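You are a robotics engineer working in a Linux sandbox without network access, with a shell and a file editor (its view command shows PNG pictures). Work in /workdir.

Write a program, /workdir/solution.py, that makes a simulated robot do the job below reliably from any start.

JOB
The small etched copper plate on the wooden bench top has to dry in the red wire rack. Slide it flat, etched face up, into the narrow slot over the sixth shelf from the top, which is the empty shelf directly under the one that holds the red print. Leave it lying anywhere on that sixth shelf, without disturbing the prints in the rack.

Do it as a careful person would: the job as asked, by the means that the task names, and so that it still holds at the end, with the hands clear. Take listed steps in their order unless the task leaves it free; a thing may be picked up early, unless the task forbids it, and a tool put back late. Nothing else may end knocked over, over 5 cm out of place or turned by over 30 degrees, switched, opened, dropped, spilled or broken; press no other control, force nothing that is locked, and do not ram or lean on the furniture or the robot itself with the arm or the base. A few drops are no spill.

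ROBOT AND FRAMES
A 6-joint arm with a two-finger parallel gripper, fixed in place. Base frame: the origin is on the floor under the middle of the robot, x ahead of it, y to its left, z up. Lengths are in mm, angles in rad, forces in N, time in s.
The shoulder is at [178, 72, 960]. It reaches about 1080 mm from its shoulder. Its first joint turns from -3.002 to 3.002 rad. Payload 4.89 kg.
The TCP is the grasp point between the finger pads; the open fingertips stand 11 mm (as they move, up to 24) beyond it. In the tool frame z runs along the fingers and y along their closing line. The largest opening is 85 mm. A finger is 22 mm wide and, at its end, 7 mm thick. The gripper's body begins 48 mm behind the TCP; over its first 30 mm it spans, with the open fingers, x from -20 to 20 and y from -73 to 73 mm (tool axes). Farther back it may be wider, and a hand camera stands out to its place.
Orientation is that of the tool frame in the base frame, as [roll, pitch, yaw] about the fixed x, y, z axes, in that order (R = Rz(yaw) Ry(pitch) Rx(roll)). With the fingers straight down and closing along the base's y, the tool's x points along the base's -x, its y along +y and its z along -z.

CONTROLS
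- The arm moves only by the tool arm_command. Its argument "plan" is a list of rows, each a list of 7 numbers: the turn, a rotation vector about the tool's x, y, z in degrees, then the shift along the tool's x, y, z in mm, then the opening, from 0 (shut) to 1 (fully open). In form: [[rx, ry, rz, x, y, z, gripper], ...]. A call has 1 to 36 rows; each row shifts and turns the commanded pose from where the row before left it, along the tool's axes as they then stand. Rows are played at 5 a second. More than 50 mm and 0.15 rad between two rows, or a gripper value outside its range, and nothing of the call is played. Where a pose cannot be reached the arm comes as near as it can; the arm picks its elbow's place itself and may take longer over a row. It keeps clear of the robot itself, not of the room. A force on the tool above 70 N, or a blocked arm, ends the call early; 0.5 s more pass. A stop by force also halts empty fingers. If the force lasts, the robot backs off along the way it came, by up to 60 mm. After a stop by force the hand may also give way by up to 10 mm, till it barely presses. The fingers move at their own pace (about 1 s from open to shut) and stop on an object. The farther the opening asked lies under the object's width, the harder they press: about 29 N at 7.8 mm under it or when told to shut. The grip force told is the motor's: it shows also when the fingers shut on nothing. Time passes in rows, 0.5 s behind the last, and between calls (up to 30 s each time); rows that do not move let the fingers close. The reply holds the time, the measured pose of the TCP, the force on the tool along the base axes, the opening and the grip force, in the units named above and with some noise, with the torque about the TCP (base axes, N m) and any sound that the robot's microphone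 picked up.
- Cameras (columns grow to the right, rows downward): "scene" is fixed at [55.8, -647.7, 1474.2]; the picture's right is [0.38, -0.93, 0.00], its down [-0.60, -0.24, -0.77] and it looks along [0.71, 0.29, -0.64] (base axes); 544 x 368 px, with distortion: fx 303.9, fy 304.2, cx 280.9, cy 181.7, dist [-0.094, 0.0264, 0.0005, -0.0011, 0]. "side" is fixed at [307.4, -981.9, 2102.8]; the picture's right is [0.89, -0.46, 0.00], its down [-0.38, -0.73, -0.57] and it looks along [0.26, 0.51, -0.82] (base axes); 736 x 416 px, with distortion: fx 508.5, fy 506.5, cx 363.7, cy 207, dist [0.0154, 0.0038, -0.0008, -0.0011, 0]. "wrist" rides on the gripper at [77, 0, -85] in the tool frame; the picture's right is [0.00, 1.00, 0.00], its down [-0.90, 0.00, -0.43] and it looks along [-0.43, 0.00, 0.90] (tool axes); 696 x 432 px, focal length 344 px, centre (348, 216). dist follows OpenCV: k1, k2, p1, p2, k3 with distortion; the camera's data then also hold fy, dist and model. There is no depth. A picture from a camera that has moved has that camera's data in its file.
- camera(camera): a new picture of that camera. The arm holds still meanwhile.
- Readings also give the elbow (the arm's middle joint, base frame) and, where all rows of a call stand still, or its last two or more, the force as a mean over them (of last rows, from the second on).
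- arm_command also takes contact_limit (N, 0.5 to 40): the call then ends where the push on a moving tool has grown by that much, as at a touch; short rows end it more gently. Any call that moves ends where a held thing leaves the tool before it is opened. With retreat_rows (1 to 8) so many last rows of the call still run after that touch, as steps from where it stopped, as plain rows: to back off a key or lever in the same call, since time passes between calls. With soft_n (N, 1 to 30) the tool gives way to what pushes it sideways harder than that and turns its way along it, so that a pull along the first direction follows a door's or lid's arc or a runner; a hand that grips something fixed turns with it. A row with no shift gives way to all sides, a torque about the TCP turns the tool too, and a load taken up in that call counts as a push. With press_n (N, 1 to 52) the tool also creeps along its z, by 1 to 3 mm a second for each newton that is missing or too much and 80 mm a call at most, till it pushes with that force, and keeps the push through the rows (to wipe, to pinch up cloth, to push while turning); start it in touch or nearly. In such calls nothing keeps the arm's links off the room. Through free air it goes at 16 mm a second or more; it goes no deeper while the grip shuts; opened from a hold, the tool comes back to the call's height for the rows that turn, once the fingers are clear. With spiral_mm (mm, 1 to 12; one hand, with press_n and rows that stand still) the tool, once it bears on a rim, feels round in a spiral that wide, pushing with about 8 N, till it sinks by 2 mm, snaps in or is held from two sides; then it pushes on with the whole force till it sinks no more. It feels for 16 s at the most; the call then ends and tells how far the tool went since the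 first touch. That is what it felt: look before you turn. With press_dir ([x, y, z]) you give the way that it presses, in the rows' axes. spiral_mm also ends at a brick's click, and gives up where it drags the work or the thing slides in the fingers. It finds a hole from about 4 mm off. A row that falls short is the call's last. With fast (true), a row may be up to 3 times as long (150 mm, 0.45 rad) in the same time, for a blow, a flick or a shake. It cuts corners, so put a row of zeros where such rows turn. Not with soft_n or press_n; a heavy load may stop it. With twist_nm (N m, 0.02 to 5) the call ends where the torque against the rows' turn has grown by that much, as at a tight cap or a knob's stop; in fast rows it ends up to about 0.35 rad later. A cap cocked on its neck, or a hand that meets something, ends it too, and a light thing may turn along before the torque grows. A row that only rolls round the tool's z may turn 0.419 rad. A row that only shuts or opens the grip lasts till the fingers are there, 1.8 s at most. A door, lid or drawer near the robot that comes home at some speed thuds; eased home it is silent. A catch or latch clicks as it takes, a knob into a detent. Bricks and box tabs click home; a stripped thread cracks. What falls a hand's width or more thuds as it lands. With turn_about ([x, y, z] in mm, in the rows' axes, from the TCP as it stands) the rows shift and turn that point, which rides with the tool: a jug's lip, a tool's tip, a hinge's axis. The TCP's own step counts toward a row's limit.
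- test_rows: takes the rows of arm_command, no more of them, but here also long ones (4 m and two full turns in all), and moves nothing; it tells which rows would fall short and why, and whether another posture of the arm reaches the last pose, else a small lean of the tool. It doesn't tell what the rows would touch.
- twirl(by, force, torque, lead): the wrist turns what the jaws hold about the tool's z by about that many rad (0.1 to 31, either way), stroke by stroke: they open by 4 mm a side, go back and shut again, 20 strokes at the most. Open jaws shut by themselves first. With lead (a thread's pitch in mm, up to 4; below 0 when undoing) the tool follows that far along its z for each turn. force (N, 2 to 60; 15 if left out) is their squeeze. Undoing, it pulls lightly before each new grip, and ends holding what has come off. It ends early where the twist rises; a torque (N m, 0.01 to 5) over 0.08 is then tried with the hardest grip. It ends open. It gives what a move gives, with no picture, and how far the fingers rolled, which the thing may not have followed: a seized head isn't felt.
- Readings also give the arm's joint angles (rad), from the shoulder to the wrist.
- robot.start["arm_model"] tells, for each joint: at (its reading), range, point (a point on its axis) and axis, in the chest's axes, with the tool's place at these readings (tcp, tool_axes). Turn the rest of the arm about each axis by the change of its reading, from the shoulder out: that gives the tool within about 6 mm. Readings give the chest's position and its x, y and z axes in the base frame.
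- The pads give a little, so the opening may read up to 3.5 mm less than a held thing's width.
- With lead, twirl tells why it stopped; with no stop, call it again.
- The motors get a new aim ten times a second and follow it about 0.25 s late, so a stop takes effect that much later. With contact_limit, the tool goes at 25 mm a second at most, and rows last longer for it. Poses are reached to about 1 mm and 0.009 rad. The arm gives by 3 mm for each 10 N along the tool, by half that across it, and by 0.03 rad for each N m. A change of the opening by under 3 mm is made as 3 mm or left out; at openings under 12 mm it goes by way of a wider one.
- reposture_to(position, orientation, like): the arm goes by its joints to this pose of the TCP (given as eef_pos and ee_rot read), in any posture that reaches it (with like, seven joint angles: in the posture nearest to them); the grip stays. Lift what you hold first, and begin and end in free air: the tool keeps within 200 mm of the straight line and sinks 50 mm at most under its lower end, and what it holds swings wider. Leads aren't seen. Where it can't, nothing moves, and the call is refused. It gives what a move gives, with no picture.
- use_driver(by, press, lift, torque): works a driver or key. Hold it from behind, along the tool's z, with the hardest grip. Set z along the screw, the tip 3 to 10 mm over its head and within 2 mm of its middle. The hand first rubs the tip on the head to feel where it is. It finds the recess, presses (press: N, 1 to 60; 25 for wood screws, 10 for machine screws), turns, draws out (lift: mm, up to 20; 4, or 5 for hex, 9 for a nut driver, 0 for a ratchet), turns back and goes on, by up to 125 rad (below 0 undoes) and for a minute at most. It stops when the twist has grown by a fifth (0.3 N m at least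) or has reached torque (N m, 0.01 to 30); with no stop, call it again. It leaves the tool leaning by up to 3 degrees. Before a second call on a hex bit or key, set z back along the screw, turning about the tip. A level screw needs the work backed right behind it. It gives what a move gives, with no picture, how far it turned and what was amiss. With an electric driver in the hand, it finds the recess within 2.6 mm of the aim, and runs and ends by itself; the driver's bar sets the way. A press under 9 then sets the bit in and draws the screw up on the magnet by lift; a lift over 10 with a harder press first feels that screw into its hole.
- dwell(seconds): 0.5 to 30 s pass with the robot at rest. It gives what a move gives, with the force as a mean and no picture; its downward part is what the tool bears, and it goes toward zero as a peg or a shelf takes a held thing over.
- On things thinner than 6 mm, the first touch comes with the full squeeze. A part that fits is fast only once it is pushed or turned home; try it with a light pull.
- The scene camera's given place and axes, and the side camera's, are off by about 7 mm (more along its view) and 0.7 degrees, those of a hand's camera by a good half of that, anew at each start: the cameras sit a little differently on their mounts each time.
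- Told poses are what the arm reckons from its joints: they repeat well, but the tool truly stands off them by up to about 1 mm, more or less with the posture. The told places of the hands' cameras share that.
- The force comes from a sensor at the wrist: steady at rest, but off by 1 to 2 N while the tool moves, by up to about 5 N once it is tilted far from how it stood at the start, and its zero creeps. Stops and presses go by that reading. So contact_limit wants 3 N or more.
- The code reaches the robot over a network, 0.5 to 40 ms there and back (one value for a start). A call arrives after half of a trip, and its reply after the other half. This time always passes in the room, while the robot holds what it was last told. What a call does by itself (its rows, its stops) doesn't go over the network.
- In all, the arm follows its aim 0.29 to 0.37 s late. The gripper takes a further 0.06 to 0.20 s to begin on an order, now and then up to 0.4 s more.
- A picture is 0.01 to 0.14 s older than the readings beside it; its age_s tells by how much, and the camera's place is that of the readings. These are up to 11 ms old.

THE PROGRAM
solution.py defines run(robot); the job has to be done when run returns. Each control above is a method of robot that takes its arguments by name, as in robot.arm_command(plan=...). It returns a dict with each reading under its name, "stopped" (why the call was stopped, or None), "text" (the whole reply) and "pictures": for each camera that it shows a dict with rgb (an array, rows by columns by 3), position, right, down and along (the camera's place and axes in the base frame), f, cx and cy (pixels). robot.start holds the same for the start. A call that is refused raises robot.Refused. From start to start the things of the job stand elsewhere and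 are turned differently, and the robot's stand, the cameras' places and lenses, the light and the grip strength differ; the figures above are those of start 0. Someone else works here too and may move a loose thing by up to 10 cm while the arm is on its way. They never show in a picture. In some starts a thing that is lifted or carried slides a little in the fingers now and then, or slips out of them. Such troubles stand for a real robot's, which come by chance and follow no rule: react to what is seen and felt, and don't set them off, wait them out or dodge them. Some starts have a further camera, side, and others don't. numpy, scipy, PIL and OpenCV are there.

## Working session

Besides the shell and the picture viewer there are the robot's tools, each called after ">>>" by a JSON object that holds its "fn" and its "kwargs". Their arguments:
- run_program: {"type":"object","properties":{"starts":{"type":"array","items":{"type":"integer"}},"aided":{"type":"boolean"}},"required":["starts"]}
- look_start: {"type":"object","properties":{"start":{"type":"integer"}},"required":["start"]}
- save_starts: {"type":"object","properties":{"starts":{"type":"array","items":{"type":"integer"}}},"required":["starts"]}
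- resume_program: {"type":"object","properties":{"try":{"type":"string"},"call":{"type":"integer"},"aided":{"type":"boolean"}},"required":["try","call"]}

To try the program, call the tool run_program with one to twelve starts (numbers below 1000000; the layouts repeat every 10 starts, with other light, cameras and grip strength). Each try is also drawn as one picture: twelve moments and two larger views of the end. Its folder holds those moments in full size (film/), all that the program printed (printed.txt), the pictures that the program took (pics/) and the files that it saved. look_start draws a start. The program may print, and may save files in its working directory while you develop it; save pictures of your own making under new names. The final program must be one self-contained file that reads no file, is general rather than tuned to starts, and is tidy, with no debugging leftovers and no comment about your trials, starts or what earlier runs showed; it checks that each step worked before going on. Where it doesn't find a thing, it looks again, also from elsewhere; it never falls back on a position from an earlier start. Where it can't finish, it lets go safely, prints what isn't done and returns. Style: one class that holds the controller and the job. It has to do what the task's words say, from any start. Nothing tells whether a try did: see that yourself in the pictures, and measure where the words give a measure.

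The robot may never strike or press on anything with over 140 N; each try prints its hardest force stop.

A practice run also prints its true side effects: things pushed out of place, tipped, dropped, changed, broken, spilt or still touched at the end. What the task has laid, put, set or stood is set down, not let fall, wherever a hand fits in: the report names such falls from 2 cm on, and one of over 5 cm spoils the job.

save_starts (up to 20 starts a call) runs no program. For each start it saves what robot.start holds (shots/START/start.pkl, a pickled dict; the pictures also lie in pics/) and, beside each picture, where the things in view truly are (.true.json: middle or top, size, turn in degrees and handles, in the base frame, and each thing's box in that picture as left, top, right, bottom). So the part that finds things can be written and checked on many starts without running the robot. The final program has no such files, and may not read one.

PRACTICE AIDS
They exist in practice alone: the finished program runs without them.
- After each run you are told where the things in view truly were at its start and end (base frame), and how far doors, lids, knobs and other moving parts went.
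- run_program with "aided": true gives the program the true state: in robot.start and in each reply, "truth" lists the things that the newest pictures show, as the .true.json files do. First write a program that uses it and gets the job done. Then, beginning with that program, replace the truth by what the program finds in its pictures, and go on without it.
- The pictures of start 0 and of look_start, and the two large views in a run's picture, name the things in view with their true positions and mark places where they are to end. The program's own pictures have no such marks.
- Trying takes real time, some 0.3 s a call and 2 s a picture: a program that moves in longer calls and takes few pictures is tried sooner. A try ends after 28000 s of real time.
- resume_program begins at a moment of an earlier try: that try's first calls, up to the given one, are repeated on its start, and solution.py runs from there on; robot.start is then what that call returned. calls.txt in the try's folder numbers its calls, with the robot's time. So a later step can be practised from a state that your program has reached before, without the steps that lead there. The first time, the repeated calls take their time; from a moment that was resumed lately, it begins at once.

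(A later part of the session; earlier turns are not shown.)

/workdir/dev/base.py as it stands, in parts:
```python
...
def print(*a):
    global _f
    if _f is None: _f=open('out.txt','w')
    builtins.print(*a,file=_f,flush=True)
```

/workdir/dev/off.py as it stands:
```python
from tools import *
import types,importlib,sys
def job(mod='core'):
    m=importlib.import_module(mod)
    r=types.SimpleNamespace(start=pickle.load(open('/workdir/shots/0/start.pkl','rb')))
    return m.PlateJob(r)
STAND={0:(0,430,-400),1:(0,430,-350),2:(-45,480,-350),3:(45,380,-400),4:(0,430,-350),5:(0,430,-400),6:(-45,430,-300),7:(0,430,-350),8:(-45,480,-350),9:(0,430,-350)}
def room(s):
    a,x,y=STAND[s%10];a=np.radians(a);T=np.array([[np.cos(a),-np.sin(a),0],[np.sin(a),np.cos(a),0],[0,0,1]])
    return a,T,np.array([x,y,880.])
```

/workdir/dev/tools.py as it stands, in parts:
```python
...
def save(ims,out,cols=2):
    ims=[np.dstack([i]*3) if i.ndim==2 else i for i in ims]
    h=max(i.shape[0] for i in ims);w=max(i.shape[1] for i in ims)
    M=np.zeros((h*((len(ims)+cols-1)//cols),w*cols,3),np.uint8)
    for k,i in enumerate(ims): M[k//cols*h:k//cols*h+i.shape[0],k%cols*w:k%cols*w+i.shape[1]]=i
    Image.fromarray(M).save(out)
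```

```bash
cd /workdir; cat > dev/sum.py <<'EOF'
import sys,re,glob,numpy as np
sys.path.insert(0,'/workdir/dev')
from off import room
for d in sys.argv[1:]:
    s=int(d.split('start')[-1].strip('/')); a,T,c=room(s); print('==',d)
    L=open(d+'/out.txt').read().split('\n'); on=False; out=[]
    for l in L:
        if 'felt rack' in l: on=True; out.append('felt %.1f z %s\n'%((T.T@np.array(l.split('[')[1].strip(']').split(),float))[0]-c[0]-236,l.split()[-1]))
        if not on: continue
        if 'truth' in l:
            m=re.match(r'\s+truth (\[.*\]) (\S+) (\S+)',l); p=T.T@np.array(eval(m[1]))-c-[236,420,0]; y=np.radians(float(m[2]))-a
            out.append(' [true near %.0f mid %.0f,%.0f yaw %.0f'%(p[0]-65*abs(np.cos(y))-50*abs(np.sin(y)),p[0],p[1],np.degrees(y)%180))
        if 'patch' in l: w=l.replace('[',' ').replace(']',' ').split(); out.append(' seen %s area %.2f]'%(w[4],float(w[1])))
        if l.startswith('>> stroke') or l.startswith('>> push_edge'): out.append(' '+l[3:]+'\n')
    print(''.join(out))
EOF
python3 dev/sum.py runs/015_start5[134579] runs/015_start60
```

```text
== runs/015_start51
felt -1.3 z 978.8]
 [true near -49 mid 25,44 yaw 168 seen -40. area 1.09] push_edge 43.1 -40.0
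 [true near -19 mid 49,46 yaw 176 seen -11. area 1.12] push_edge 46.5 -11.0
 [true near -18 mid 50,46 yaw 176 seen -11. area 1.13] stroke 47.4 14.0 44.0
 [true near 11 mid 79,45 yaw 176 seen 18. area 1.17] stroke 52.5 33.0 44.0
 [true near 17 mid 85,45 yaw 176 seen 23. area 1.16]
== runs/015_start53
felt -0.4 z 978.6]
 [true near -58 mid 24,30 yaw 34 seen -57. area 1.15] push_edge 44.1 -57.0
 [true near -23 mid 55,32 yaw 20 seen -18. area 1.16] push_edge 46.3 -18.0
 [true near -23 mid 55,32 yaw 19 seen -18. area 1.15] push_edge 45.7 -18.0
 [true near -21 mid 56,32 yaw 19 seen -16. area 1.14] push_edge 45.6 -16.0
 [true near -21 mid 56,32 yaw 19 seen -17. area 1.15] push_edge 46.0 -17.0
 [true near -21 mid 56,32 yaw 19 seen -17. area 1.16] push_edge 45.7 -17.0
 [true near -21 mid 56,32 yaw 19 seen -17. area 1.16] push_edge 45.9 -17.0
 [true near -21 mid 56,32 yaw 19 seen -17. area 1.15] push_edge 45.6 -17.0
 [true near -21 mid 56,32 yaw 19 seen -17. area 1.15] push_edge 45.6 -17.0

== runs/015_start54
felt -0.6 z 979.2]
 [true near -35 mid 28,37 yaw 77 seen -53. area 1.18] push_edge 47.2 -53.0
 [true near 4 mid 65,37 yaw 80 seen -14. area 1.23] push_edge 47.3 -14.0
 [true near 4 mid 65,37 yaw 80 seen -14. area 1.24] push_edge 47.6 -14.0
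 [true near 4 mid 65,37 yaw 80 seen -14. area 1.23] push_edge 47.0 -14.0
 [true near 4 mid 65,37 yaw 80 seen -14. area 1.24] push_edge 47.4 -14.0
 [true near 4 mid 65,37 yaw 80 seen -14. area 1.25] push_edge 47.2 -14.0
 [true near 5 mid 66,37 yaw 80 seen -13. area 1.24] push_edge 47.1 -13.0
 [true near 5 mid 66,37 yaw 80 seen -12. area 1.23] push_edge 46.7 -12.0
 [true near 5 mid 66,37 yaw 80 seen -13. area 1.23] push_edge 47.0 -13.0

== runs/015_start55
felt -0.8 z 978.4]
 [true near -54 mid 26,38 yaw 130 seen -61. area 1.15] push_edge 48.8 -61.0
 [true near -1 mid 80,39 yaw 132 seen -8. area 1.19] stroke 45.1 14.0 44.0
 [true near 27 mid 108,39 yaw 132 seen 22. area 1.20]
== runs/015_start57
felt 0.0 z 979.2]
 [true near -44 mid 19,42 yaw 77 seen -56. area 0.96] push_edge 36.0 -56.0
 [true near 9 mid 66,46 yaw 84 seen -12. area 1.03] push_edge 40.5 -12.0
 [true near 9 mid 66,46 yaw 84 seen -11. area 0.99] push_edge 40.4 -11.0
 [true near 9 mid 66,46 yaw 84 seen -11. area 1.01] push_edge 40.3 -11.0
 [true near 9 mid 66,46 yaw 84 seen -11. area 0.99] push_edge 40.6 -11.0
 [true near 9 mid 66,46 yaw 84 seen -11. area 0.99] push_edge 40.8 -11.0
 [true near 9 mid 66,46 yaw 84 seen -11. area 0.99] push_edge 40.3 -11.0
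 [true near 9 mid 66,46 yaw 84 seen -11. area 0.99] stroke 40.3 14.0 44.0
 [true near 39 mid 96,46 yaw 84 seen 18. area 0.96] stroke 9.4 29.0 44.0

== runs/015_start59
felt -0.4 z 978.6]
 [true near -34 mid 21,39 yaw 85 seen -52. area 1.02] push_edge 38.2 -52.0
 [true near 14 mid 64,43 yaw 90 seen -12. area 1.07] push_edge 41.7 -12.0
 [true near 14 mid 64,43 yaw 90 seen -13. area 1.09] push_edge 42.1 -13.0
 [true near 14 mid 64,43 yaw 90 seen -12. area 1.07] push_edge 42.3 -12.0
 [true near 14 mid 64,43 yaw 90 seen -12. area 1.09] push_edge 42.4 -12.0
 [true near 14 mid 64,43 yaw 90 seen -12. area 1.09] push_edge 42.1 -12.0
 [true near 14 mid 64,43 yaw 90 seen -13. area 1.09] push_edge 41.5 -13.0
 [true near 14 mid 64,43 yaw 90 seen -12. area 1.09] push_edge 41.6 -12.0
 [true near 14 mid 64,43 yaw 90 seen -12. area 1.08] push_edge 42.0 -12.0

== runs/015_start60
felt -0.5 z 980.1]
 [true near -53 mid 28,42 yaw 135 seen -54. area 0.97] push_edge 34.2 -54.0
 [true near -3 mid 79,48 yaw 140 seen -6. area 1.00] stroke 28.8 15.0 44.0
 [true near 24 mid 106,48 yaw 140 seen 21. area 1.01]
```

```bash
cd /workdir; sed -i 's/p\[0\]-65\*abs(np.cos(y))-50\*abs(np.sin(y))/p[0]-50*abs(np.cos(y))-65*abs(np.sin(y))/' dev/sum.py; for s in 51 55 56 57; do echo == $s; sed -n '1,/felt rack/p' runs/015_start$s/out.txt | grep -E '^(>>|<<)|truth|short|SOUND|REFUSED|bench|OUT OF' | grep -v 'plate_in\|>> look_down' | uniq | cut -c1-130 | awk '{printf "%s | ", $0} END{print ""}' | sed "s/'score': //g; s/'place': //g; s/'angle': //g; s/  */ /g"; done
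```

```text
== 51
 truth [609.0, -605.0, 881.0] 96.0 0 | << rack_bearing 0.0597358917543625 | truth [609.0, -605.0, 881.0] 96.0 0 | << measure_rack {[665.954, 71.952, 977.333], -0.022, 'width': 534.0} | >> find_bench | truth [609.0, -605.0, 881.0] 96.0 0 | >> find_plate | truth [609.0, -605.0, 881.0] 96.0 0 | << find_plate {0.974, [605.509, -603.451, 882.0], 1.665} | bench {0.603, [429.562, -349.935, 879.0], -0.002} 1227 | truth [609.0, -605.0, 881.0] 96.0 0 | << look_down {1.003, [606.598, -604.353, 882.0], 1.665} | >> drag | truth [515.0, -646.0, 881.0] 97.0 0 | >> find_plate | truth [515.0, -646.0, 881.0] 97.0 0 | << find_plate {0.988, [511.58, -645.941, 880.0], 1.695} | bench {0.604, [429.562, -349.935, 877.0], -0.002} 1256 | truth [515.0, -646.0, 881.0] 97.0 0 | << look_down {0.997, [513.072, -645.793, 880.0], 1.695} | >> drag | truth [522.0, -448.0, 881.0] 96.0 0 | << look_down {0.996, [520.088, -446.593, 880.0], 1.665} | >> drag | truth [523.0, -369.0, 881.0] 96.0 0 | << look_down {0.998, [520.441, -368.624, 880.0], 1.665} | >> pick_up | >> change_posture -1.3 | truth [523.0, -369.0, 881.0] 96.0 0 | << pick_up True | >> carry_in | << carry_in True | >> set_down | >> let_go | 
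== 55
 truth [566.0, -555.0, 881.0] -118.0 0 | << rack_bearing 0.010619484438439575 | truth [566.0, -555.0, 881.0] -118.0 0 | << measure_rack {[672.509, 10.788, 972.0], -0.009, 'width': 534.0} | >> find_bench | truth [566.0, -555.0, 881.0] -118.0 0 | >> find_plate | truth [566.0, -555.0, 881.0] -118.0 0 | << find_plate {0.909, [558.405, -559.642, 874.0], 1.08} | bench {0.424, [423.066, -404.383, 871.0], 0.001} 1064 | truth [566.0, -555.0, 881.0] -118.0 0 | << look_down {0.967, [559.994, -558.791, 874.0], 1.08} | >> drag | truth [560.0, -492.0, 881.0] -119.0 0 | << look_down {0.961, [553.304, -496.145, 874.0], 1.05} | >> drag | truth [561.0, -418.0, 881.0] -121.0 0 | << look_down {0.959, [553.611, -422.681, 874.0], 1.035} | >> pick_up | >> change_posture -1.3 | truth [561.0, -418.0, 881.0] -121.0 0 | >> let_go | << pick_up False | >> change_posture | >> find_plate | truth [568.0, -482.0, 881.0] -122.0 0 | << find_plate {0.923, [559.84, -487.084, 874.0], 1.02} | bench {0.416, [423.066, -404.383, 871.0], 0.001} 1063 | truth [568.0, -482.0, 881.0] -122.0 0 | << look_down {0.972, [561.216, -486.755, 874.0], 1.02} | >> drag [[ 561.2 -486.8 874. ]] | truth [568.0, -482.0, 881.0] -122.0 0 | << look_down {0.972, [561.216, -486.755, 874.0], 1.02} | >> drag | truth [568.0, -418.0, 881.0] -122.0 0 | << look_down {0.969, [561.251, -423.128, 874.0], 1.005} | >> pick_up | >> change_posture -1.3 | truth [568.0, -418.0, 881.0] -122.0 0 | << pick_up True | >> carry_in | << carry_in True | >> set_down | >> let_go | 
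== 56
1 test short: would fall short: row 1 (row 1: the arm would meet the robot's body; short by 276.0 mm and 1.78 rad; no clear postur | 2 test short: would fall short: row 1 (row 1: the arm would meet the robot's body; short by 197.0 mm and 1.763 rad; no clear postu | truth [49.0, -747.0, 881.0] -103.0 0 | << rack_bearing -0.6730584478237721 | truth [49.0, -747.0, 881.0] -103.0 0 | << measure_rack {[563.801, -388.261, 978.667], -0.79, 'width': 534.0} | >> find_bench | 23 test short: would fall short: row 9 (row 9: the arm would meet the robot's body; short by 9.0 mm and 0.017 rad; no clear postur | truth [49.0, -747.0, 881.0] -103.0 0 | >> find_plate | truth [49.0, -747.0, 881.0] -103.0 0 | << find_plate {0.955, [48.865, -748.746, 878.0], 1.35} | bench {0.555, [91.62, -519.237, 875.0], -0.78} 1189 | truth [49.0, -747.0, 881.0] -103.0 0 | << look_down {0.996, [49.841, -748.965, 878.0], 1.35} | >> drag | truth [-32.0, -787.0, 881.0] -105.0 0 | >> find_plate | truth [-32.0, -787.0, 881.0] -105.0 0 | << find_plate {0.962, [-31.915, -787.924, 878.0], 1.32} | bench {0.55, [91.62, -519.237, 875.0], -0.78} 1204 | truth [-32.0, -787.0, 881.0] -105.0 0 | << look_down {0.986, [-30.95, -788.187, 878.0], 1.305} | >> drag | truth [90.0, -662.0, 881.0] -105.0 0 | << look_down {0.992, [90.85, -662.829, 878.0], 1.32} | >> drag | truth [150.0, -601.0, 881.0] -107.0 0 | << look_down {1.005, [150.794, -602.867, 878.0], 1.29} | >> pick_up | >> change_posture -2.1 | truth [150.0, -601.0, 881.0] -107.0 0 | << pick_up True | >> carry_in | << carry_in True | >> set_down | >> let_go | 
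== 57
 truth [708.0, -597.0, 881.0] 179.0 0 | << rack_bearing 0.06617369220377098 | truth [708.0, -597.0, 881.0] 179.0 0 | << measure_rack {[671.89, 77.01, 982.667], -0.001, 'width': 540.0} | >> find_bench | truth [708.0, -597.0, 881.0] 179.0 0 | >> find_plate | truth [708.0, -597.0, 881.0] 179.0 0 | << find_plate {0.836, [715.265, -597.454, 880.0], 3.135} | bench {0.642, [436.013, -352.317, 877.0], 0.009} 895 | 36 test short: would fall short: row 1 (row 1: joint 3 at its end (1 is at the shoulder); short by 27.0 mm and 0.017 rad; no clear | truth [708.0, -597.0, 881.0] 179.0 0 | << look_down {0.913, [715.28, -598.955, 880.0], -0.015} | >> drag | truth [732.0, -662.0, 881.0] -176.0 0 | >> find_plate | truth [732.0, -662.0, 881.0] -176.0 0 | << find_plate {0.72, [739.723, -661.039, 880.0], 0.075} | bench {0.67, [435.995, -350.317, 877.0], 0.009} 929 | 66 test short: would fall short: row 1 (row 1: joint 3 at its end (1 is at the shoulder); short by 101.0 mm and 0.017 rad; no clea | 67 test short: would fall short: row 1 (row 1: joint 3 at its end (1 is at the shoulder); short by 42.0 mm and 0.017 rad; no clear | truth [732.0, -662.0, 881.0] -176.0 0 | << look_down {0.756, [739.947, -664.531, 880.0], 0.075} | >> drag | 71 test short: would fall short: row 1, 2, 3, 4, 5 (row 1: joint 3 at its end (1 is at the shoulder); short by 4.0 mm and 0.297 ra | 72 test short: would fall short: row 1, 2, 3, 4, 5 (row 1: joint 3 at its end (1 is at the shoulder); short by 4.0 mm and 0.471 ra | 73 test short: would fall short: row 1, 2 (row 1: joint 3 at its end (1 is at the shoulder); short by 2.0 mm and 0.401 rad; anothe | 74 test short: would fall short: row 1, 2 (row 1: joint 3 at its end (1 is at the shoulder); short by 2.0 mm and 0.209 rad; anothe | 75 test short: would fall short: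 row 1, 2, 3, 4, 5 (row 1: joint 3 at its end (1 is at the shoulder); short by 4.0 mm and 0.768 ra | 76 test short: would fall short: row 1, 2 (row 1: joint 3 at its end (1 is at the shoulder); short by 1.0 mm and 0.087 rad; anothe | truth [641.0, -447.0, 881.0] -176.0 0 | << look_down {0.948, [647.973, -449.314, 880.0], 0.075} | >> drag | truth [579.0, -365.0, 881.0] -175.0 0 | << look_down {0.96, [586.234, -366.94, 880.0], 0.09} | >> pick_up | >> change_posture -1.3 | truth [579.0, -365.0, 881.0] -175.0 0 | << pick_up True | >> carry_in | << carry_in True | >> set_down | >> let_go | 
```

```bash
cd /workdir; cat > dev/slip.py <<'EOF'
import sys,re,numpy as np
sys.path.insert(0,'/workdir/dev')
from off import room
np.set_printoptions(precision=1,suppress=True)
def P(l): return np.array(eval(re.search(r' p (\[.*?\])',l)[1]))
def F(l): return np.array(eval(re.search(r' F (\[.*?\])',l)[1]))
def Q(l): q=eval(re.search(r' q (\[.*?\])',l)[1]); return q[0]-q[5]
def Tr(l): m=re.match(r'\s+truth (\[.*\]) (\S+) (\S+)',l); return np.array(eval(m[1])),float(m[2])
def rel(t,l,h):
    d=t[0]-P(l); return np.array([d[0]*np.cos(h)+d[1]*np.sin(h),-d[0]*np.sin(h)+d[1]*np.cos(h),(t[1]-np.degrees(h))%180])
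for d in sys.argv[1:]:
    s=int(d.split('start')[-1].strip('/')); a,T,c=room(s)
    L=open(d+'/out.txt').read().split('\n')
    k=max(i for i,l in enumerate(L) if l.startswith('<< pick_up True'))
    dw=[l for l in L[:k] if ' dwel ' in l][-2:]
    t0=Tr([l for l in L[:k] if 'truth' in l][-1])
    g=next(i for i in range(k,len(L)) if L[i].startswith('>> let_go'))
    t1=Tr(next(l for l in L[g:] if 'truth' in l))
    W=[float(re.search(r' w (\S+) (\S+)',l)[1]) for l in L[k:g] if ' w ' in l]
    print(s,'grip',rel(t0,dw[0],a-np.pi/2+.3),'release',rel(t1,L[g-1],a),'weight',round(F(dw[0])[2]-F(dw[1])[2],1),'w',min(W),max(W),'ff',re.search(r' w \S+ (\S+)',dw[1])[1],'z',P(dw[0])[2],P(L[g-1])[2])
EOF
python3 dev/slip.py runs/014_start50 runs/015_*; grep -l SOUND runs/015_*/out.txt; grep -h STOP runs/015_*/out.txt | sed 's/.*\] STOP [0-9]*//' | sort | uniq -c
```

```text
50 grip [ 46.5   2.6 135.8] release [ 47.8   3.6 137. ] weight 3.8 w 2.8 2.8 ff 39.3 z 881.9 981.0
51 grip [ 50.8   2.2 168.8] release [ 51.2   1.6 168. ] weight 3.6 w 2.6 2.6 ff 37.7 z 882.3 980.3
52 grip [49.9  0.1 71.8] release [49.7  0.1 72. ] weight 4.1 w 2.7 2.7 ff 31.2 z 882.8 981.8
53 grip [49.3  3.4 33.8] release [49.3  3.3 34. ] weight 3.2 w 2.7 2.7 ff 32.6 z 883.1 980.8
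54 grip [52.4  1.2 78.8] release [53.3 -0.4 77. ] weight 3.5 w 2.8 2.8 ff 36.0 z 882.7 981.1
55 grip [ 51.7   8.4 130.8] release [ 51.2   7.3 130. ] weight 3.7 w 2.9 2.9 ff 20.1 z 882.1 979.9
56 grip [49.4 -1.4 10.8] release [50.2 -2.5 10. ] weight 3.3 w 2.8 2.8 ff 34.0 z 881.5 980.7
57 grip [44.4 -5.8 77.8] release [44.2 -5.3 77. ] weight 2.8 w 2.8 2.8 ff 29.8 z 883.0 981.4
58 grip [ 47.1  -0.6 163.8] release [ 51.2  -0.1 165. ] weight 3.9 w 2.8 2.8 ff 31.0 z 881.5 980.7
59 grip [47.6  0.1 84.8] release [46.8 -1.1 85. ] weight 3.9 w 2.8 3.2 ff 17.1 z 882.0 980.8
60 grip [ 52.9   0.5 134.8] release [ 53.9   0.4 135. ] weight 0.2 w 2.7 2.7 ff 22.3 z 883.4 981.3
    132   
```

```bash
cd /workdir; sed -n '/>> pick_up/,/felt rack/p' runs/015_start60/out.txt | cut -c1-150; sed -n '/>> pick_up/,/>> carry_in/p' runs/015_start57/out.txt | tail -12| cut -c1-150
```

```text
>> pick_up 
>> change_posture -1.3
66 arm_ 8  t 71.8 p [216.6, -310.1, 1059.9] F [-0.1, 0.0, 0.0] w 85.2 0.1 q [-1.5, -0.41, 0.0, 2.11, 1.7, 1.57, -0.01]   
67 repo 0  t 74.8 p [440.7, -281.5, 1200.3] F [-4.6, -0.6, -2.9] w 85.2 0.1 q [-1.5, -0.41, 0.0, 2.1, 0.12, -0.37, 1.57]   
68 arm_ 8  t 77.0 p [280.4, -440.5, 1200.2] F [-6.4, 2.0, -3.6] w 85.2 0.0 q [-1.51, -0.41, 0.0, 2.11, 0.13, -1.33, 1.57]   
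69 arm_ 8  t 79.2 p [473.9, -264.6, 977.3] F [-3.8, 1.5, -2.0] w 85.2 0.2 q [-0.57, 0.14, 0.0, 1.96, -0.14, -2.16, 1.99]   
70 pic 14
      truth [522.0, -421.0, 881.0] 62.0 0
<< plate_in {'score': 0.939, 'place': [521.96, -427.495, 878.0], 'angle': 1.08}
71 arm_ 6  t 81.2 p [477.4, -279.7, 883.5] F [-6.2, 1.7, -3.4] w 25.5 0.1 q [-0.53, 0.43, 0.0, 2.33, 1.18, -2.31, 1.58]   
72 arm_ 6  t 83.1 p [501.3, -356.2, 882.6] F [-6.5, 2.0, -3.5] w 25.5 0.0 q [-0.68, 0.48, 0.0, 2.22, 1.12, -2.16, 1.57]   
73 arm_ 15 ['contact_limit'] t 85.9 p [507.0, -373.1, 882.5] F [-6.4, 2.7, -2.7] w 25.5 0.2 q [-0.7, 0.5, 0.0, 2.18, 1.11, -2.14, 1.56] STOP 12  
74 arm_ 1  t 86.7 p [505.7, -370.0, 882.3] F [-6.3, 1.6, -3.5] w 25.5 0.1 q [-0.7, 0.49, 0.0, 2.19, 1.11, -2.14, 1.57]   
75 arm_ 8 ['contact_limit'] t 88.1 p [506.9, -373.1, 882.3] F [-6.5, 2.1, -2.9] w 25.5 0.1 q [-0.7, 0.5, 0.0, 2.18, 1.1, -2.13, 1.57] STOP 4  
76 arm_ 1  t 88.9 p [505.9, -370.5, 883.5] F [-6.1, 1.5, -3.8] w 25.5 0.0 q [-0.7, 0.5, 0.0, 2.18, 1.12, -2.15, 1.58]   
77 dwel 0  t 90.0 p [505.9, -370.6, 883.4] F [-6.2, 1.4, -3.7] w 25.5 0.0 q [-0.7, 0.5, 0.0, 2.18, 1.12, -2.15, 1.58]   
78 arm_ 2  t 91.6 p [505.9, -370.5, 882.8] F [-7.0, 2.3, -3.3] w 2.7 22.2 q [-0.7, 0.5, 0.0, 2.18, 1.12, -2.15, 1.57]   
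79 arm_ 3  t 93.6 p [505.7, -370.3, 895.9] F [-6.2, 1.8, -3.9] w 2.7 22.9 q [-0.7, 0.46, 0.0, 2.18, 1.07, -2.15, 1.57]   
80 dwel 0  t 94.6 p [505.7, -370.3, 895.7] F [-6.0, 1.4, -3.9] w 2.7 22.3 q [-0.7, 0.46, 0.0, 2.18, 1.07, -2.15, 1.57]   
<< pick_up True
>> carry_in
82 arm_ 8  t 97.0 p [505.4, -369.9, 1004.6] F [-5.9, 1.7, -7.0] w 2.7 22.7 q [-0.7, 0.22, 0.0, 2.12, 0.77, -2.13, 1.57]   
83 arm_ 5  t 98.6 p [503.5, -289.0, 1004.4] F [-5.7, 1.1, -6.9] w 2.7 23.5 q [-0.7, 0.05, 0.0, 2.32, 0.79, -1.87, 1.57]   
84 arm_ 12  t 101.6 p [509.5, -8.2, 1004.2] F [-5.3, 0.0, -6.5] w 2.7 22.5 q [-0.06, -0.09, 0.0, 2.46, 0.8, -2.06, 1.57]   
85 arm_ 12  t 104.7 p [626.4, 60.4, 1005.6] F [-4.2, -1.6, -6.1] w 2.7 22.7 q [-0.23, 0.06, 0.0, 2.3, 0.79, -1.34, 1.57]   
<< carry_in True
>> set_down
86 arm_ 21 ['contact_limit'] t 108.3 p [626.9, 60.6, 980.9] F [-4.5, -1.4, -2.6] w 2.7 22.9 q [-0.23, 0.12, 0.0, 2.33, 0.89, -1.34, 1.57] STOP 16  
87 arm_ 1  t 109.1 p [626.8, 60.6, 984.2] F [-4.1, -1.7, -6.2] w 2.7 23.3 q [-0.23, 0.11, 0.0, 2.32, 0.85, -1.34, 1.57]   
88 arm_ 10 ['contact_limit'] t 110.4 p [627.1, 60.6, 981.6] F [-4.3, -1.4, -4.8] w 2.7 22.8 q [-0.23, 0.12, 0.0, 2.32, 0.87, -1.34, 1.57] STOP 4  
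89 arm_ 1  t 111.3 p [626.8, 61.9, 982.9] F [-3.9, -1.3, -5.6] w 2.7 22.6 q [-0.24, 0.11, 0.0, 2.33, 0.87, -1.33, 1.57]   
90 arm_ 19 ['contact_limit'] t 113.9 p [641.2, 62.1, 982.5] F [-5.1, -1.5, -5.9] w 2.7 22.5 q [-0.22, 0.15, 0.0, 2.28, 0.86, -1.34, 1.57] STOP 11  
91 arm_ 1  t 115.0 p [637.9, 61.5, 982.6] F [-3.8, -1.6, -5.6] w 2.7 22.9 q [-0.22, 0.14, 0.0, 2.3, 0.87, -1.35, 1.57]   
92 arm_ 13 ['contact_limit'] t 116.5 p [641.5, 62.1, 983.1] F [-4.9, -1.3, -5.8] w 2.7 22.8 q [-0.22, 0.15, 0.0, 2.28, 0.86, -1.35, 1.57] STOP 5  
93 arm_ 1  t 118.1 p [640.1, 61.6, 981.3] F [-4.5, -1.5, -4.2] w 2.7 23.0 q [-0.22, 0.15, 0.0, 2.29, 0.88, -1.35, 1.57]   
>> let_go
94 arm_ 2  t 119.5 p [640.1, 61.8, 980.2] F [-4.2, -1.7, -2.3] w 20.7 0.0 q [-0.22, 0.15, 0.0, 2.29, 0.88, -1.35, 1.57]   
95 arm_ 7  t 121.5 p [545.1, 62.0, 981.1] F [-4.0, -1.5, -2.6] w 20.7 0.0 q [-0.31, -0.09, 0.0, 2.54, 0.89, -1.26, 1.57]   
   felt rack [665.5  21.3 980.1]
110 arm_ 6  t 130.6 p [543.3, -232.7, 882.5] F [0.1, 1.8, -1.4] w 25.5 0.0 q [-0.34, 0.51, 0.0, 2.16, 1.1, -2.49, 1.57]   
111 arm_ 6  t 132.4 p [567.7, -308.8, 882.7] F [-0.4, 2.1, -1.7] w 25.5 0.1 q [-0.48, 0.56, 0.0, 2.06, 1.05, -2.35, 1.57]   
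112 arm_ 15 ['contact_limit'] t 135.2 p [572.8, -324.0, 882.2] F [0.0, 3.0, -1.2] w 25.5 0.1 q [-0.51, 0.57, 0.0, 2.04, 1.03, -2.33, 1.57] STOP 11  
113 arm_ 1  t 136.0 p [572.0, -320.7, 882.3] F [-0.1, 2.0, -1.8] w 25.5 0.1 q [-0.51, 0.56, 0.0, 2.04, 1.02, -2.32, 1.59]   
114 arm_ 9 ['contact_limit'] t 137.5 p [572.4, -324.0, 881.9] F [-0.2, 2.4, -1.8] w 25.5 0.1 q [-0.52, 0.56, 0.0, 2.04, 1.04, -2.31, 1.57] STOP 5  
115 arm_ 1  t 138.3 p [571.7, -321.2, 882.9] F [0.2, 1.7, -2.3] w 25.5 0.1 q [-0.51, 0.56, 0.0, 2.04, 1.03, -2.33, 1.57]   
116 dwel 0  t 139.4 p [571.4, -320.9, 883.0] F [0.0, 1.0, -1.7] w 25.5 0.0 q [-0.51, 0.56, 0.0, 2.04, 1.03, -2.33, 1.57]   
117 arm_ 2  t 141.0 p [571.4, -320.8, 882.5] F [0.0, 1.0, -1.5] w 2.8 29.5 q [-0.51, 0.56, 0.0, 2.04, 1.03, -2.33, 1.57]   
118 arm_ 3  t 142.4 p [571.7, -321.6, 894.4] F [0.0, 2.0, -4.7] w 2.8 29.8 q [-0.51, 0.54, 0.0, 2.04, 1.01, -2.33, 1.56]   
119 dwel 0  t 143.5 p [571.7, -321.6, 894.3] F [-0.3, 2.0, -4.5] w 2.8 29.8 q [-0.51, 0.54, 0.0, 2.04, 1.01, -2.33, 1.56]   
<< pick_up True
>> carry_in
```

```bash
cd /workdir/dev; cat > t_v.py <<'EOF'
import sys
from tools import *
L=pickle.load(open(sys.argv[1]+'/log.pkl','rb'))
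ks=[int(k) for k in sys.argv[2:]]
save([cv2.resize(L[k]['rgb'][::-1,::-1],None,fx=.66,fy=.66,interpolation=cv2.INTER_AREA) for k in ks],'/workdir/dev/pics/v.png',3)
EOF
grep -n ' pic \|<< plate_in' ../runs/015_start57/out.txt | sed -n 8,28p | cut -c1-100; python3 t_v.py ../runs/015_start57 13 14 15 16 17 18
```

```text
29:26 pic 7
32:29 pic 8
35:32 pic 9
38:35 pic 10
40:<< plate_in {'score': 0.836, 'place': [715.265, -597.454, 880.0], 'angle': 3.135}
46:39 pic 11
48:<< plate_in {'score': 0.913, 'place': [715.28, -598.955, 880.0], 'angle': -0.015}
63:53 pic 12
65:<< plate_in {'score': 0.403, 'place': [730.393, -301.619, 880.0], 'angle': 1.575}
68:56 pic 13
71:59 pic 14
74:62 pic 15
77:65 pic 16
79:<< plate_in {'score': 0.72, 'place': [739.723, -661.039, 880.0], 'angle': 0.075}
86:70 pic 17
88:<< plate_in {'score': 0.756, 'place': [739.947, -664.531, 880.0], 'angle': 0.075}
109:90 pic 18
111:<< plate_in {'score': 0.948, 'place': [647.973, -449.314, 880.0], 'angle': 0.075}
126:104 pic 19
128:<< plate_in {'score': 0.96, 'place': [586.234, -366.94, 880.0], 'angle': 0.09}
136:109 pic 20
```

View /workdir/dev/pics/v.png

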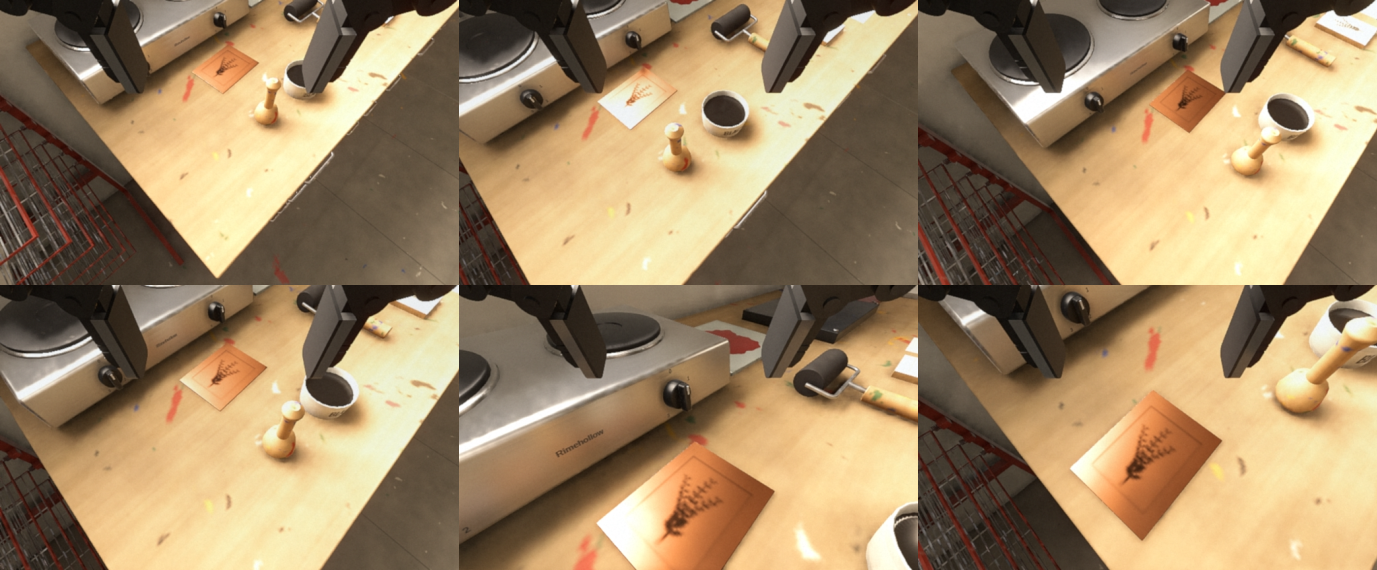

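```bash
cd /workdir; for s in 52 56 58; do head -6 runs/015_start$s/out.txt | cut -c1-230; echo; done; python3 - <<'EOF'
import pickle,glob
for f in sorted(glob.glob('shots/*/start.pkl'),key=lambda f:int(f.split('/')[1])):
    s=pickle.load(open(f,'rb')); print(f.split('/')[1],s['eef_pos'],s['ee_rot'],s['joint angles'])
EOF
```

```text
1 test short: would fall short: row 1 (row 1: the arm would meet the robot's body; short by 267.0 mm and 1.71 rad; no clear posture reaches the last pose from here; it does w
2 test short: would fall short: row 1 (row 1: the arm would meet the robot's body; short by 189.0 mm and 1.676 rad; no clear posture reaches the last pose from here; it does 
4 arm_ 22  t 5.1 p [331.7, -279.1, 1170.9] F [1.4, -0.5, -0.1] w 85.0 0.2 q [-1.29, -0.58, 0.0, 2.06, 1.89, 1.36, -0.45]   
5 pic 0
      truth [172.0, -854.0, 881.0] -46.0 0
7 arm_ 8  t 7.5 p [449.6, 0.1, 1169.6] F [-0.6, -1.6, -0.1] w 85.0 0.0 q [-0.49, -0.58, 0.0, 2.07, 1.89, 1.36, -0.45]   

1 test short: would fall short: row 1 (row 1: the arm would meet the robot's body; short by 276.0 mm and 1.78 rad; no clear posture reaches the last pose from here; it does w
2 test short: would fall short: row 1 (row 1: the arm would meet the robot's body; short by 197.0 mm and 1.763 rad; no clear posture reaches the last pose from here; it does 
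4 arm_ 22  t 5.1 p [331.7, -279.5, 1169.5] F [-0.1, 0.0, 0.6] w 85.1 0.0 q [-1.29, -0.58, 0.0, 2.07, 1.9, 1.37, -0.44]   
5 pic 0
      truth [49.0, -747.0, 881.0] -103.0 0
7 arm_ 8  t 7.5 p [448.7, 0.3, 1170.7] F [-0.6, 0.5, 0.9] w 85.1 0.0 q [-0.49, -0.58, 0.0, 2.06, 1.88, 1.36, -0.45]   

2 arm_ 10  t 2.7 p [331.8, -279.7, 1169.4] F [1.1, 0.7, -0.7] w 85.2 0.2 q [-1.29, -0.57, 0.0, 2.06, 1.89, 1.36, -0.45]   
3 pic 0
      truth [10.0, -847.0, 881.0] -133.0 0
5 arm_ 8  t 5.2 p [449.5, -0.4, 1170.7] F [1.3, 0.0, -0.9] w 85.2 0.1 q [-0.49, -0.58, 0.0, 2.06, 1.89, 1.36, -0.45]   
6 pic 1
      truth [10.0, -847.0, 881.0] -133.0 0

0 [433.2, -355.1, 1222.9] [3.142, 0.0, -3.14] [-1.025, 0.033, 0.0, 1.332, 1.365, 1.571, -1.025]
1 [442.4, 90.4, 1161.5] [-3.142, 0.0, -3.14] [-0.117, -0.29, 0.0, 1.768, 1.478, 1.571, -0.117]
2 [-149.5, -761.1, 1138.5] [-3.141, 0.003, 3.138] [-2.011, 0.808, 0.0, 0.433, 1.239, 1.567, -2.007]
3 [231.7, 413.1, 1251.7] [-3.141, -0.002, -3.14] [0.873, -0.115, 0.0, 1.396, 1.281, 1.569, 0.871]
4 [452.2, 2.0, 1250.4] [3.14, 0.0, 3.142] [-0.344, -0.248, 0.0, 1.506, 1.258, 1.569, -0.346]
5 [244.9, -381.9, 1215.1] [3.14, 0.0, -3.14] [-1.442, -0.192, 0.0, 1.557, 1.365, 1.571, -1.443]
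6 [-115.3, -767.3, 1138.7] [3.141, 0.0, -3.142] [-1.967, 0.794, 0.0, 0.457, 1.251, 1.571, -1.967]
7 [470.0, -305.2, 1190.6] [3.141, 0.0, -3.141] [-0.906, 0.01, 0.0, 1.438, 1.449, 1.571, -0.906]
8 [530.4, -182.2, 1208.5] [3.141, 0.002, 3.141] [-0.639, -0.002, 0.0, 1.405, 1.405, 1.569, -0.637]
9 [405.9, -380.2, 1177.8] [-3.14, 0.0, 3.141] [-1.096, 0.012, 0.0, 1.47, 1.484, 1.571, -1.098]
10 [471.6, -187.3, 1215.4] [-3.14, 0.002, -3.14] [-0.728, -0.126, 0.0, 1.503, 1.379, 1.571, -0.73]
11 [514.3, 37.8, 1245.5] [-3.141, 0.0, -3.14] [-0.216, -0.099, 0.0, 1.4, 1.302, 1.571, -0.216]
12 [48.3, -471.9, 1200.0] [-3.141, 0.0, 3.142] [-1.883, -0.082, 0.0, 1.503, 1.421, 1.571, -1.883]
13 [508.0, -235.4, 1186.3] [-3.14, 0.0, 3.142] [-0.752, -0.005, 0.0, 1.466, 1.463, 1.571, -0.75]
14 [543.9, 132.2, 1161.1] [-3.14, 0.002, -3.141] [-0.003, -0.019, 0.0, 1.545, 1.527, 1.573, -0.003]
15 [474.1, 20.1, 1240.4] [-3.14, 0.002, -3.139] [-0.281, -0.202, 0.0, 1.499, 1.299, 1.573, -0.281]
16 [479.8, -289.8, 1164.7] [-3.142, 0.0, -3.141] [-0.869, 0.002, 0.0, 1.513, 1.515, 1.571, -0.871]
17 [530.1, 210.2, 1178.3] [-3.141, 0.0, -3.141] [0.157, 0.016, 0.0, 1.464, 1.48, 1.571, 0.157]
18 [-238.8, -738.1, 1138.5] [-3.141, 0.002, 3.14] [-2.124, 0.848, 0.0, 0.358, 1.206, 1.569, -2.124]
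19 [529.1, -53.6, 1161.3] [-3.14, 0.002, 3.141] [-0.401, -0.093, 0.0, 1.613, 1.522, 1.573, -0.401]
```

```bash
cd /workdir; python3 - <<'EOF'
import pickle,numpy as np
for k in (0,2,6,18,8,3,12):
    s=pickle.load(open(f'shots/{k}/start.pkl','rb')); print(k,s['eef_pos'],s['pictures']['scene']['position'])
EOF
ls runs/015_start52/film | head -20; python3 - <<'EOF'
import sys; sys.path.insert(0,'/workdir/dev')
from tools import *
import glob
f=sorted(glob.glob('/workdir/runs/015_start52/film/*'))
ims=[np.array(Image.open(x).convert('RGB')) for x in (f[0],f[1],'/workdir/runs/015_start56/film/'+f[0].split('/')[-1])]
s=pickle.load(open('/workdir/shots/2/start.pkl','rb')); ims.append(s['pictures']['scene']['rgb'])
save(ims,'/workdir/dev/pics/v.png',2)
EOF
```

```text
0 [433.2, -355.1, 1222.9] [  55.8 -647.7 1474.2]
2 [-149.5, -761.1, 1138.5] [ 224.2  643.5 1636.9]
6 [-115.3, -767.3, 1138.7] [  51.5 -650.3 1631.5]
18 [-238.8, -738.1, 1138.5] [ 403.   642.5 1638.2]
8 [530.4, -182.2, 1208.5] [ 397.6  492.9 1476.1]
3 [231.7, 413.1, 1251.7] [ 399.5 -643.1 1475.1]
12 [48.3, -471.9, 1200.0] [  52.8 -647.3 1472.4]
00_0s.png
01_14s.png
02_31s.png
03_46s.png
04_58s.png
05_78s.png
06_92s.png
07_109s.png
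08_123s.png
09_138s.png
10_162s.png
11_177s.png
```

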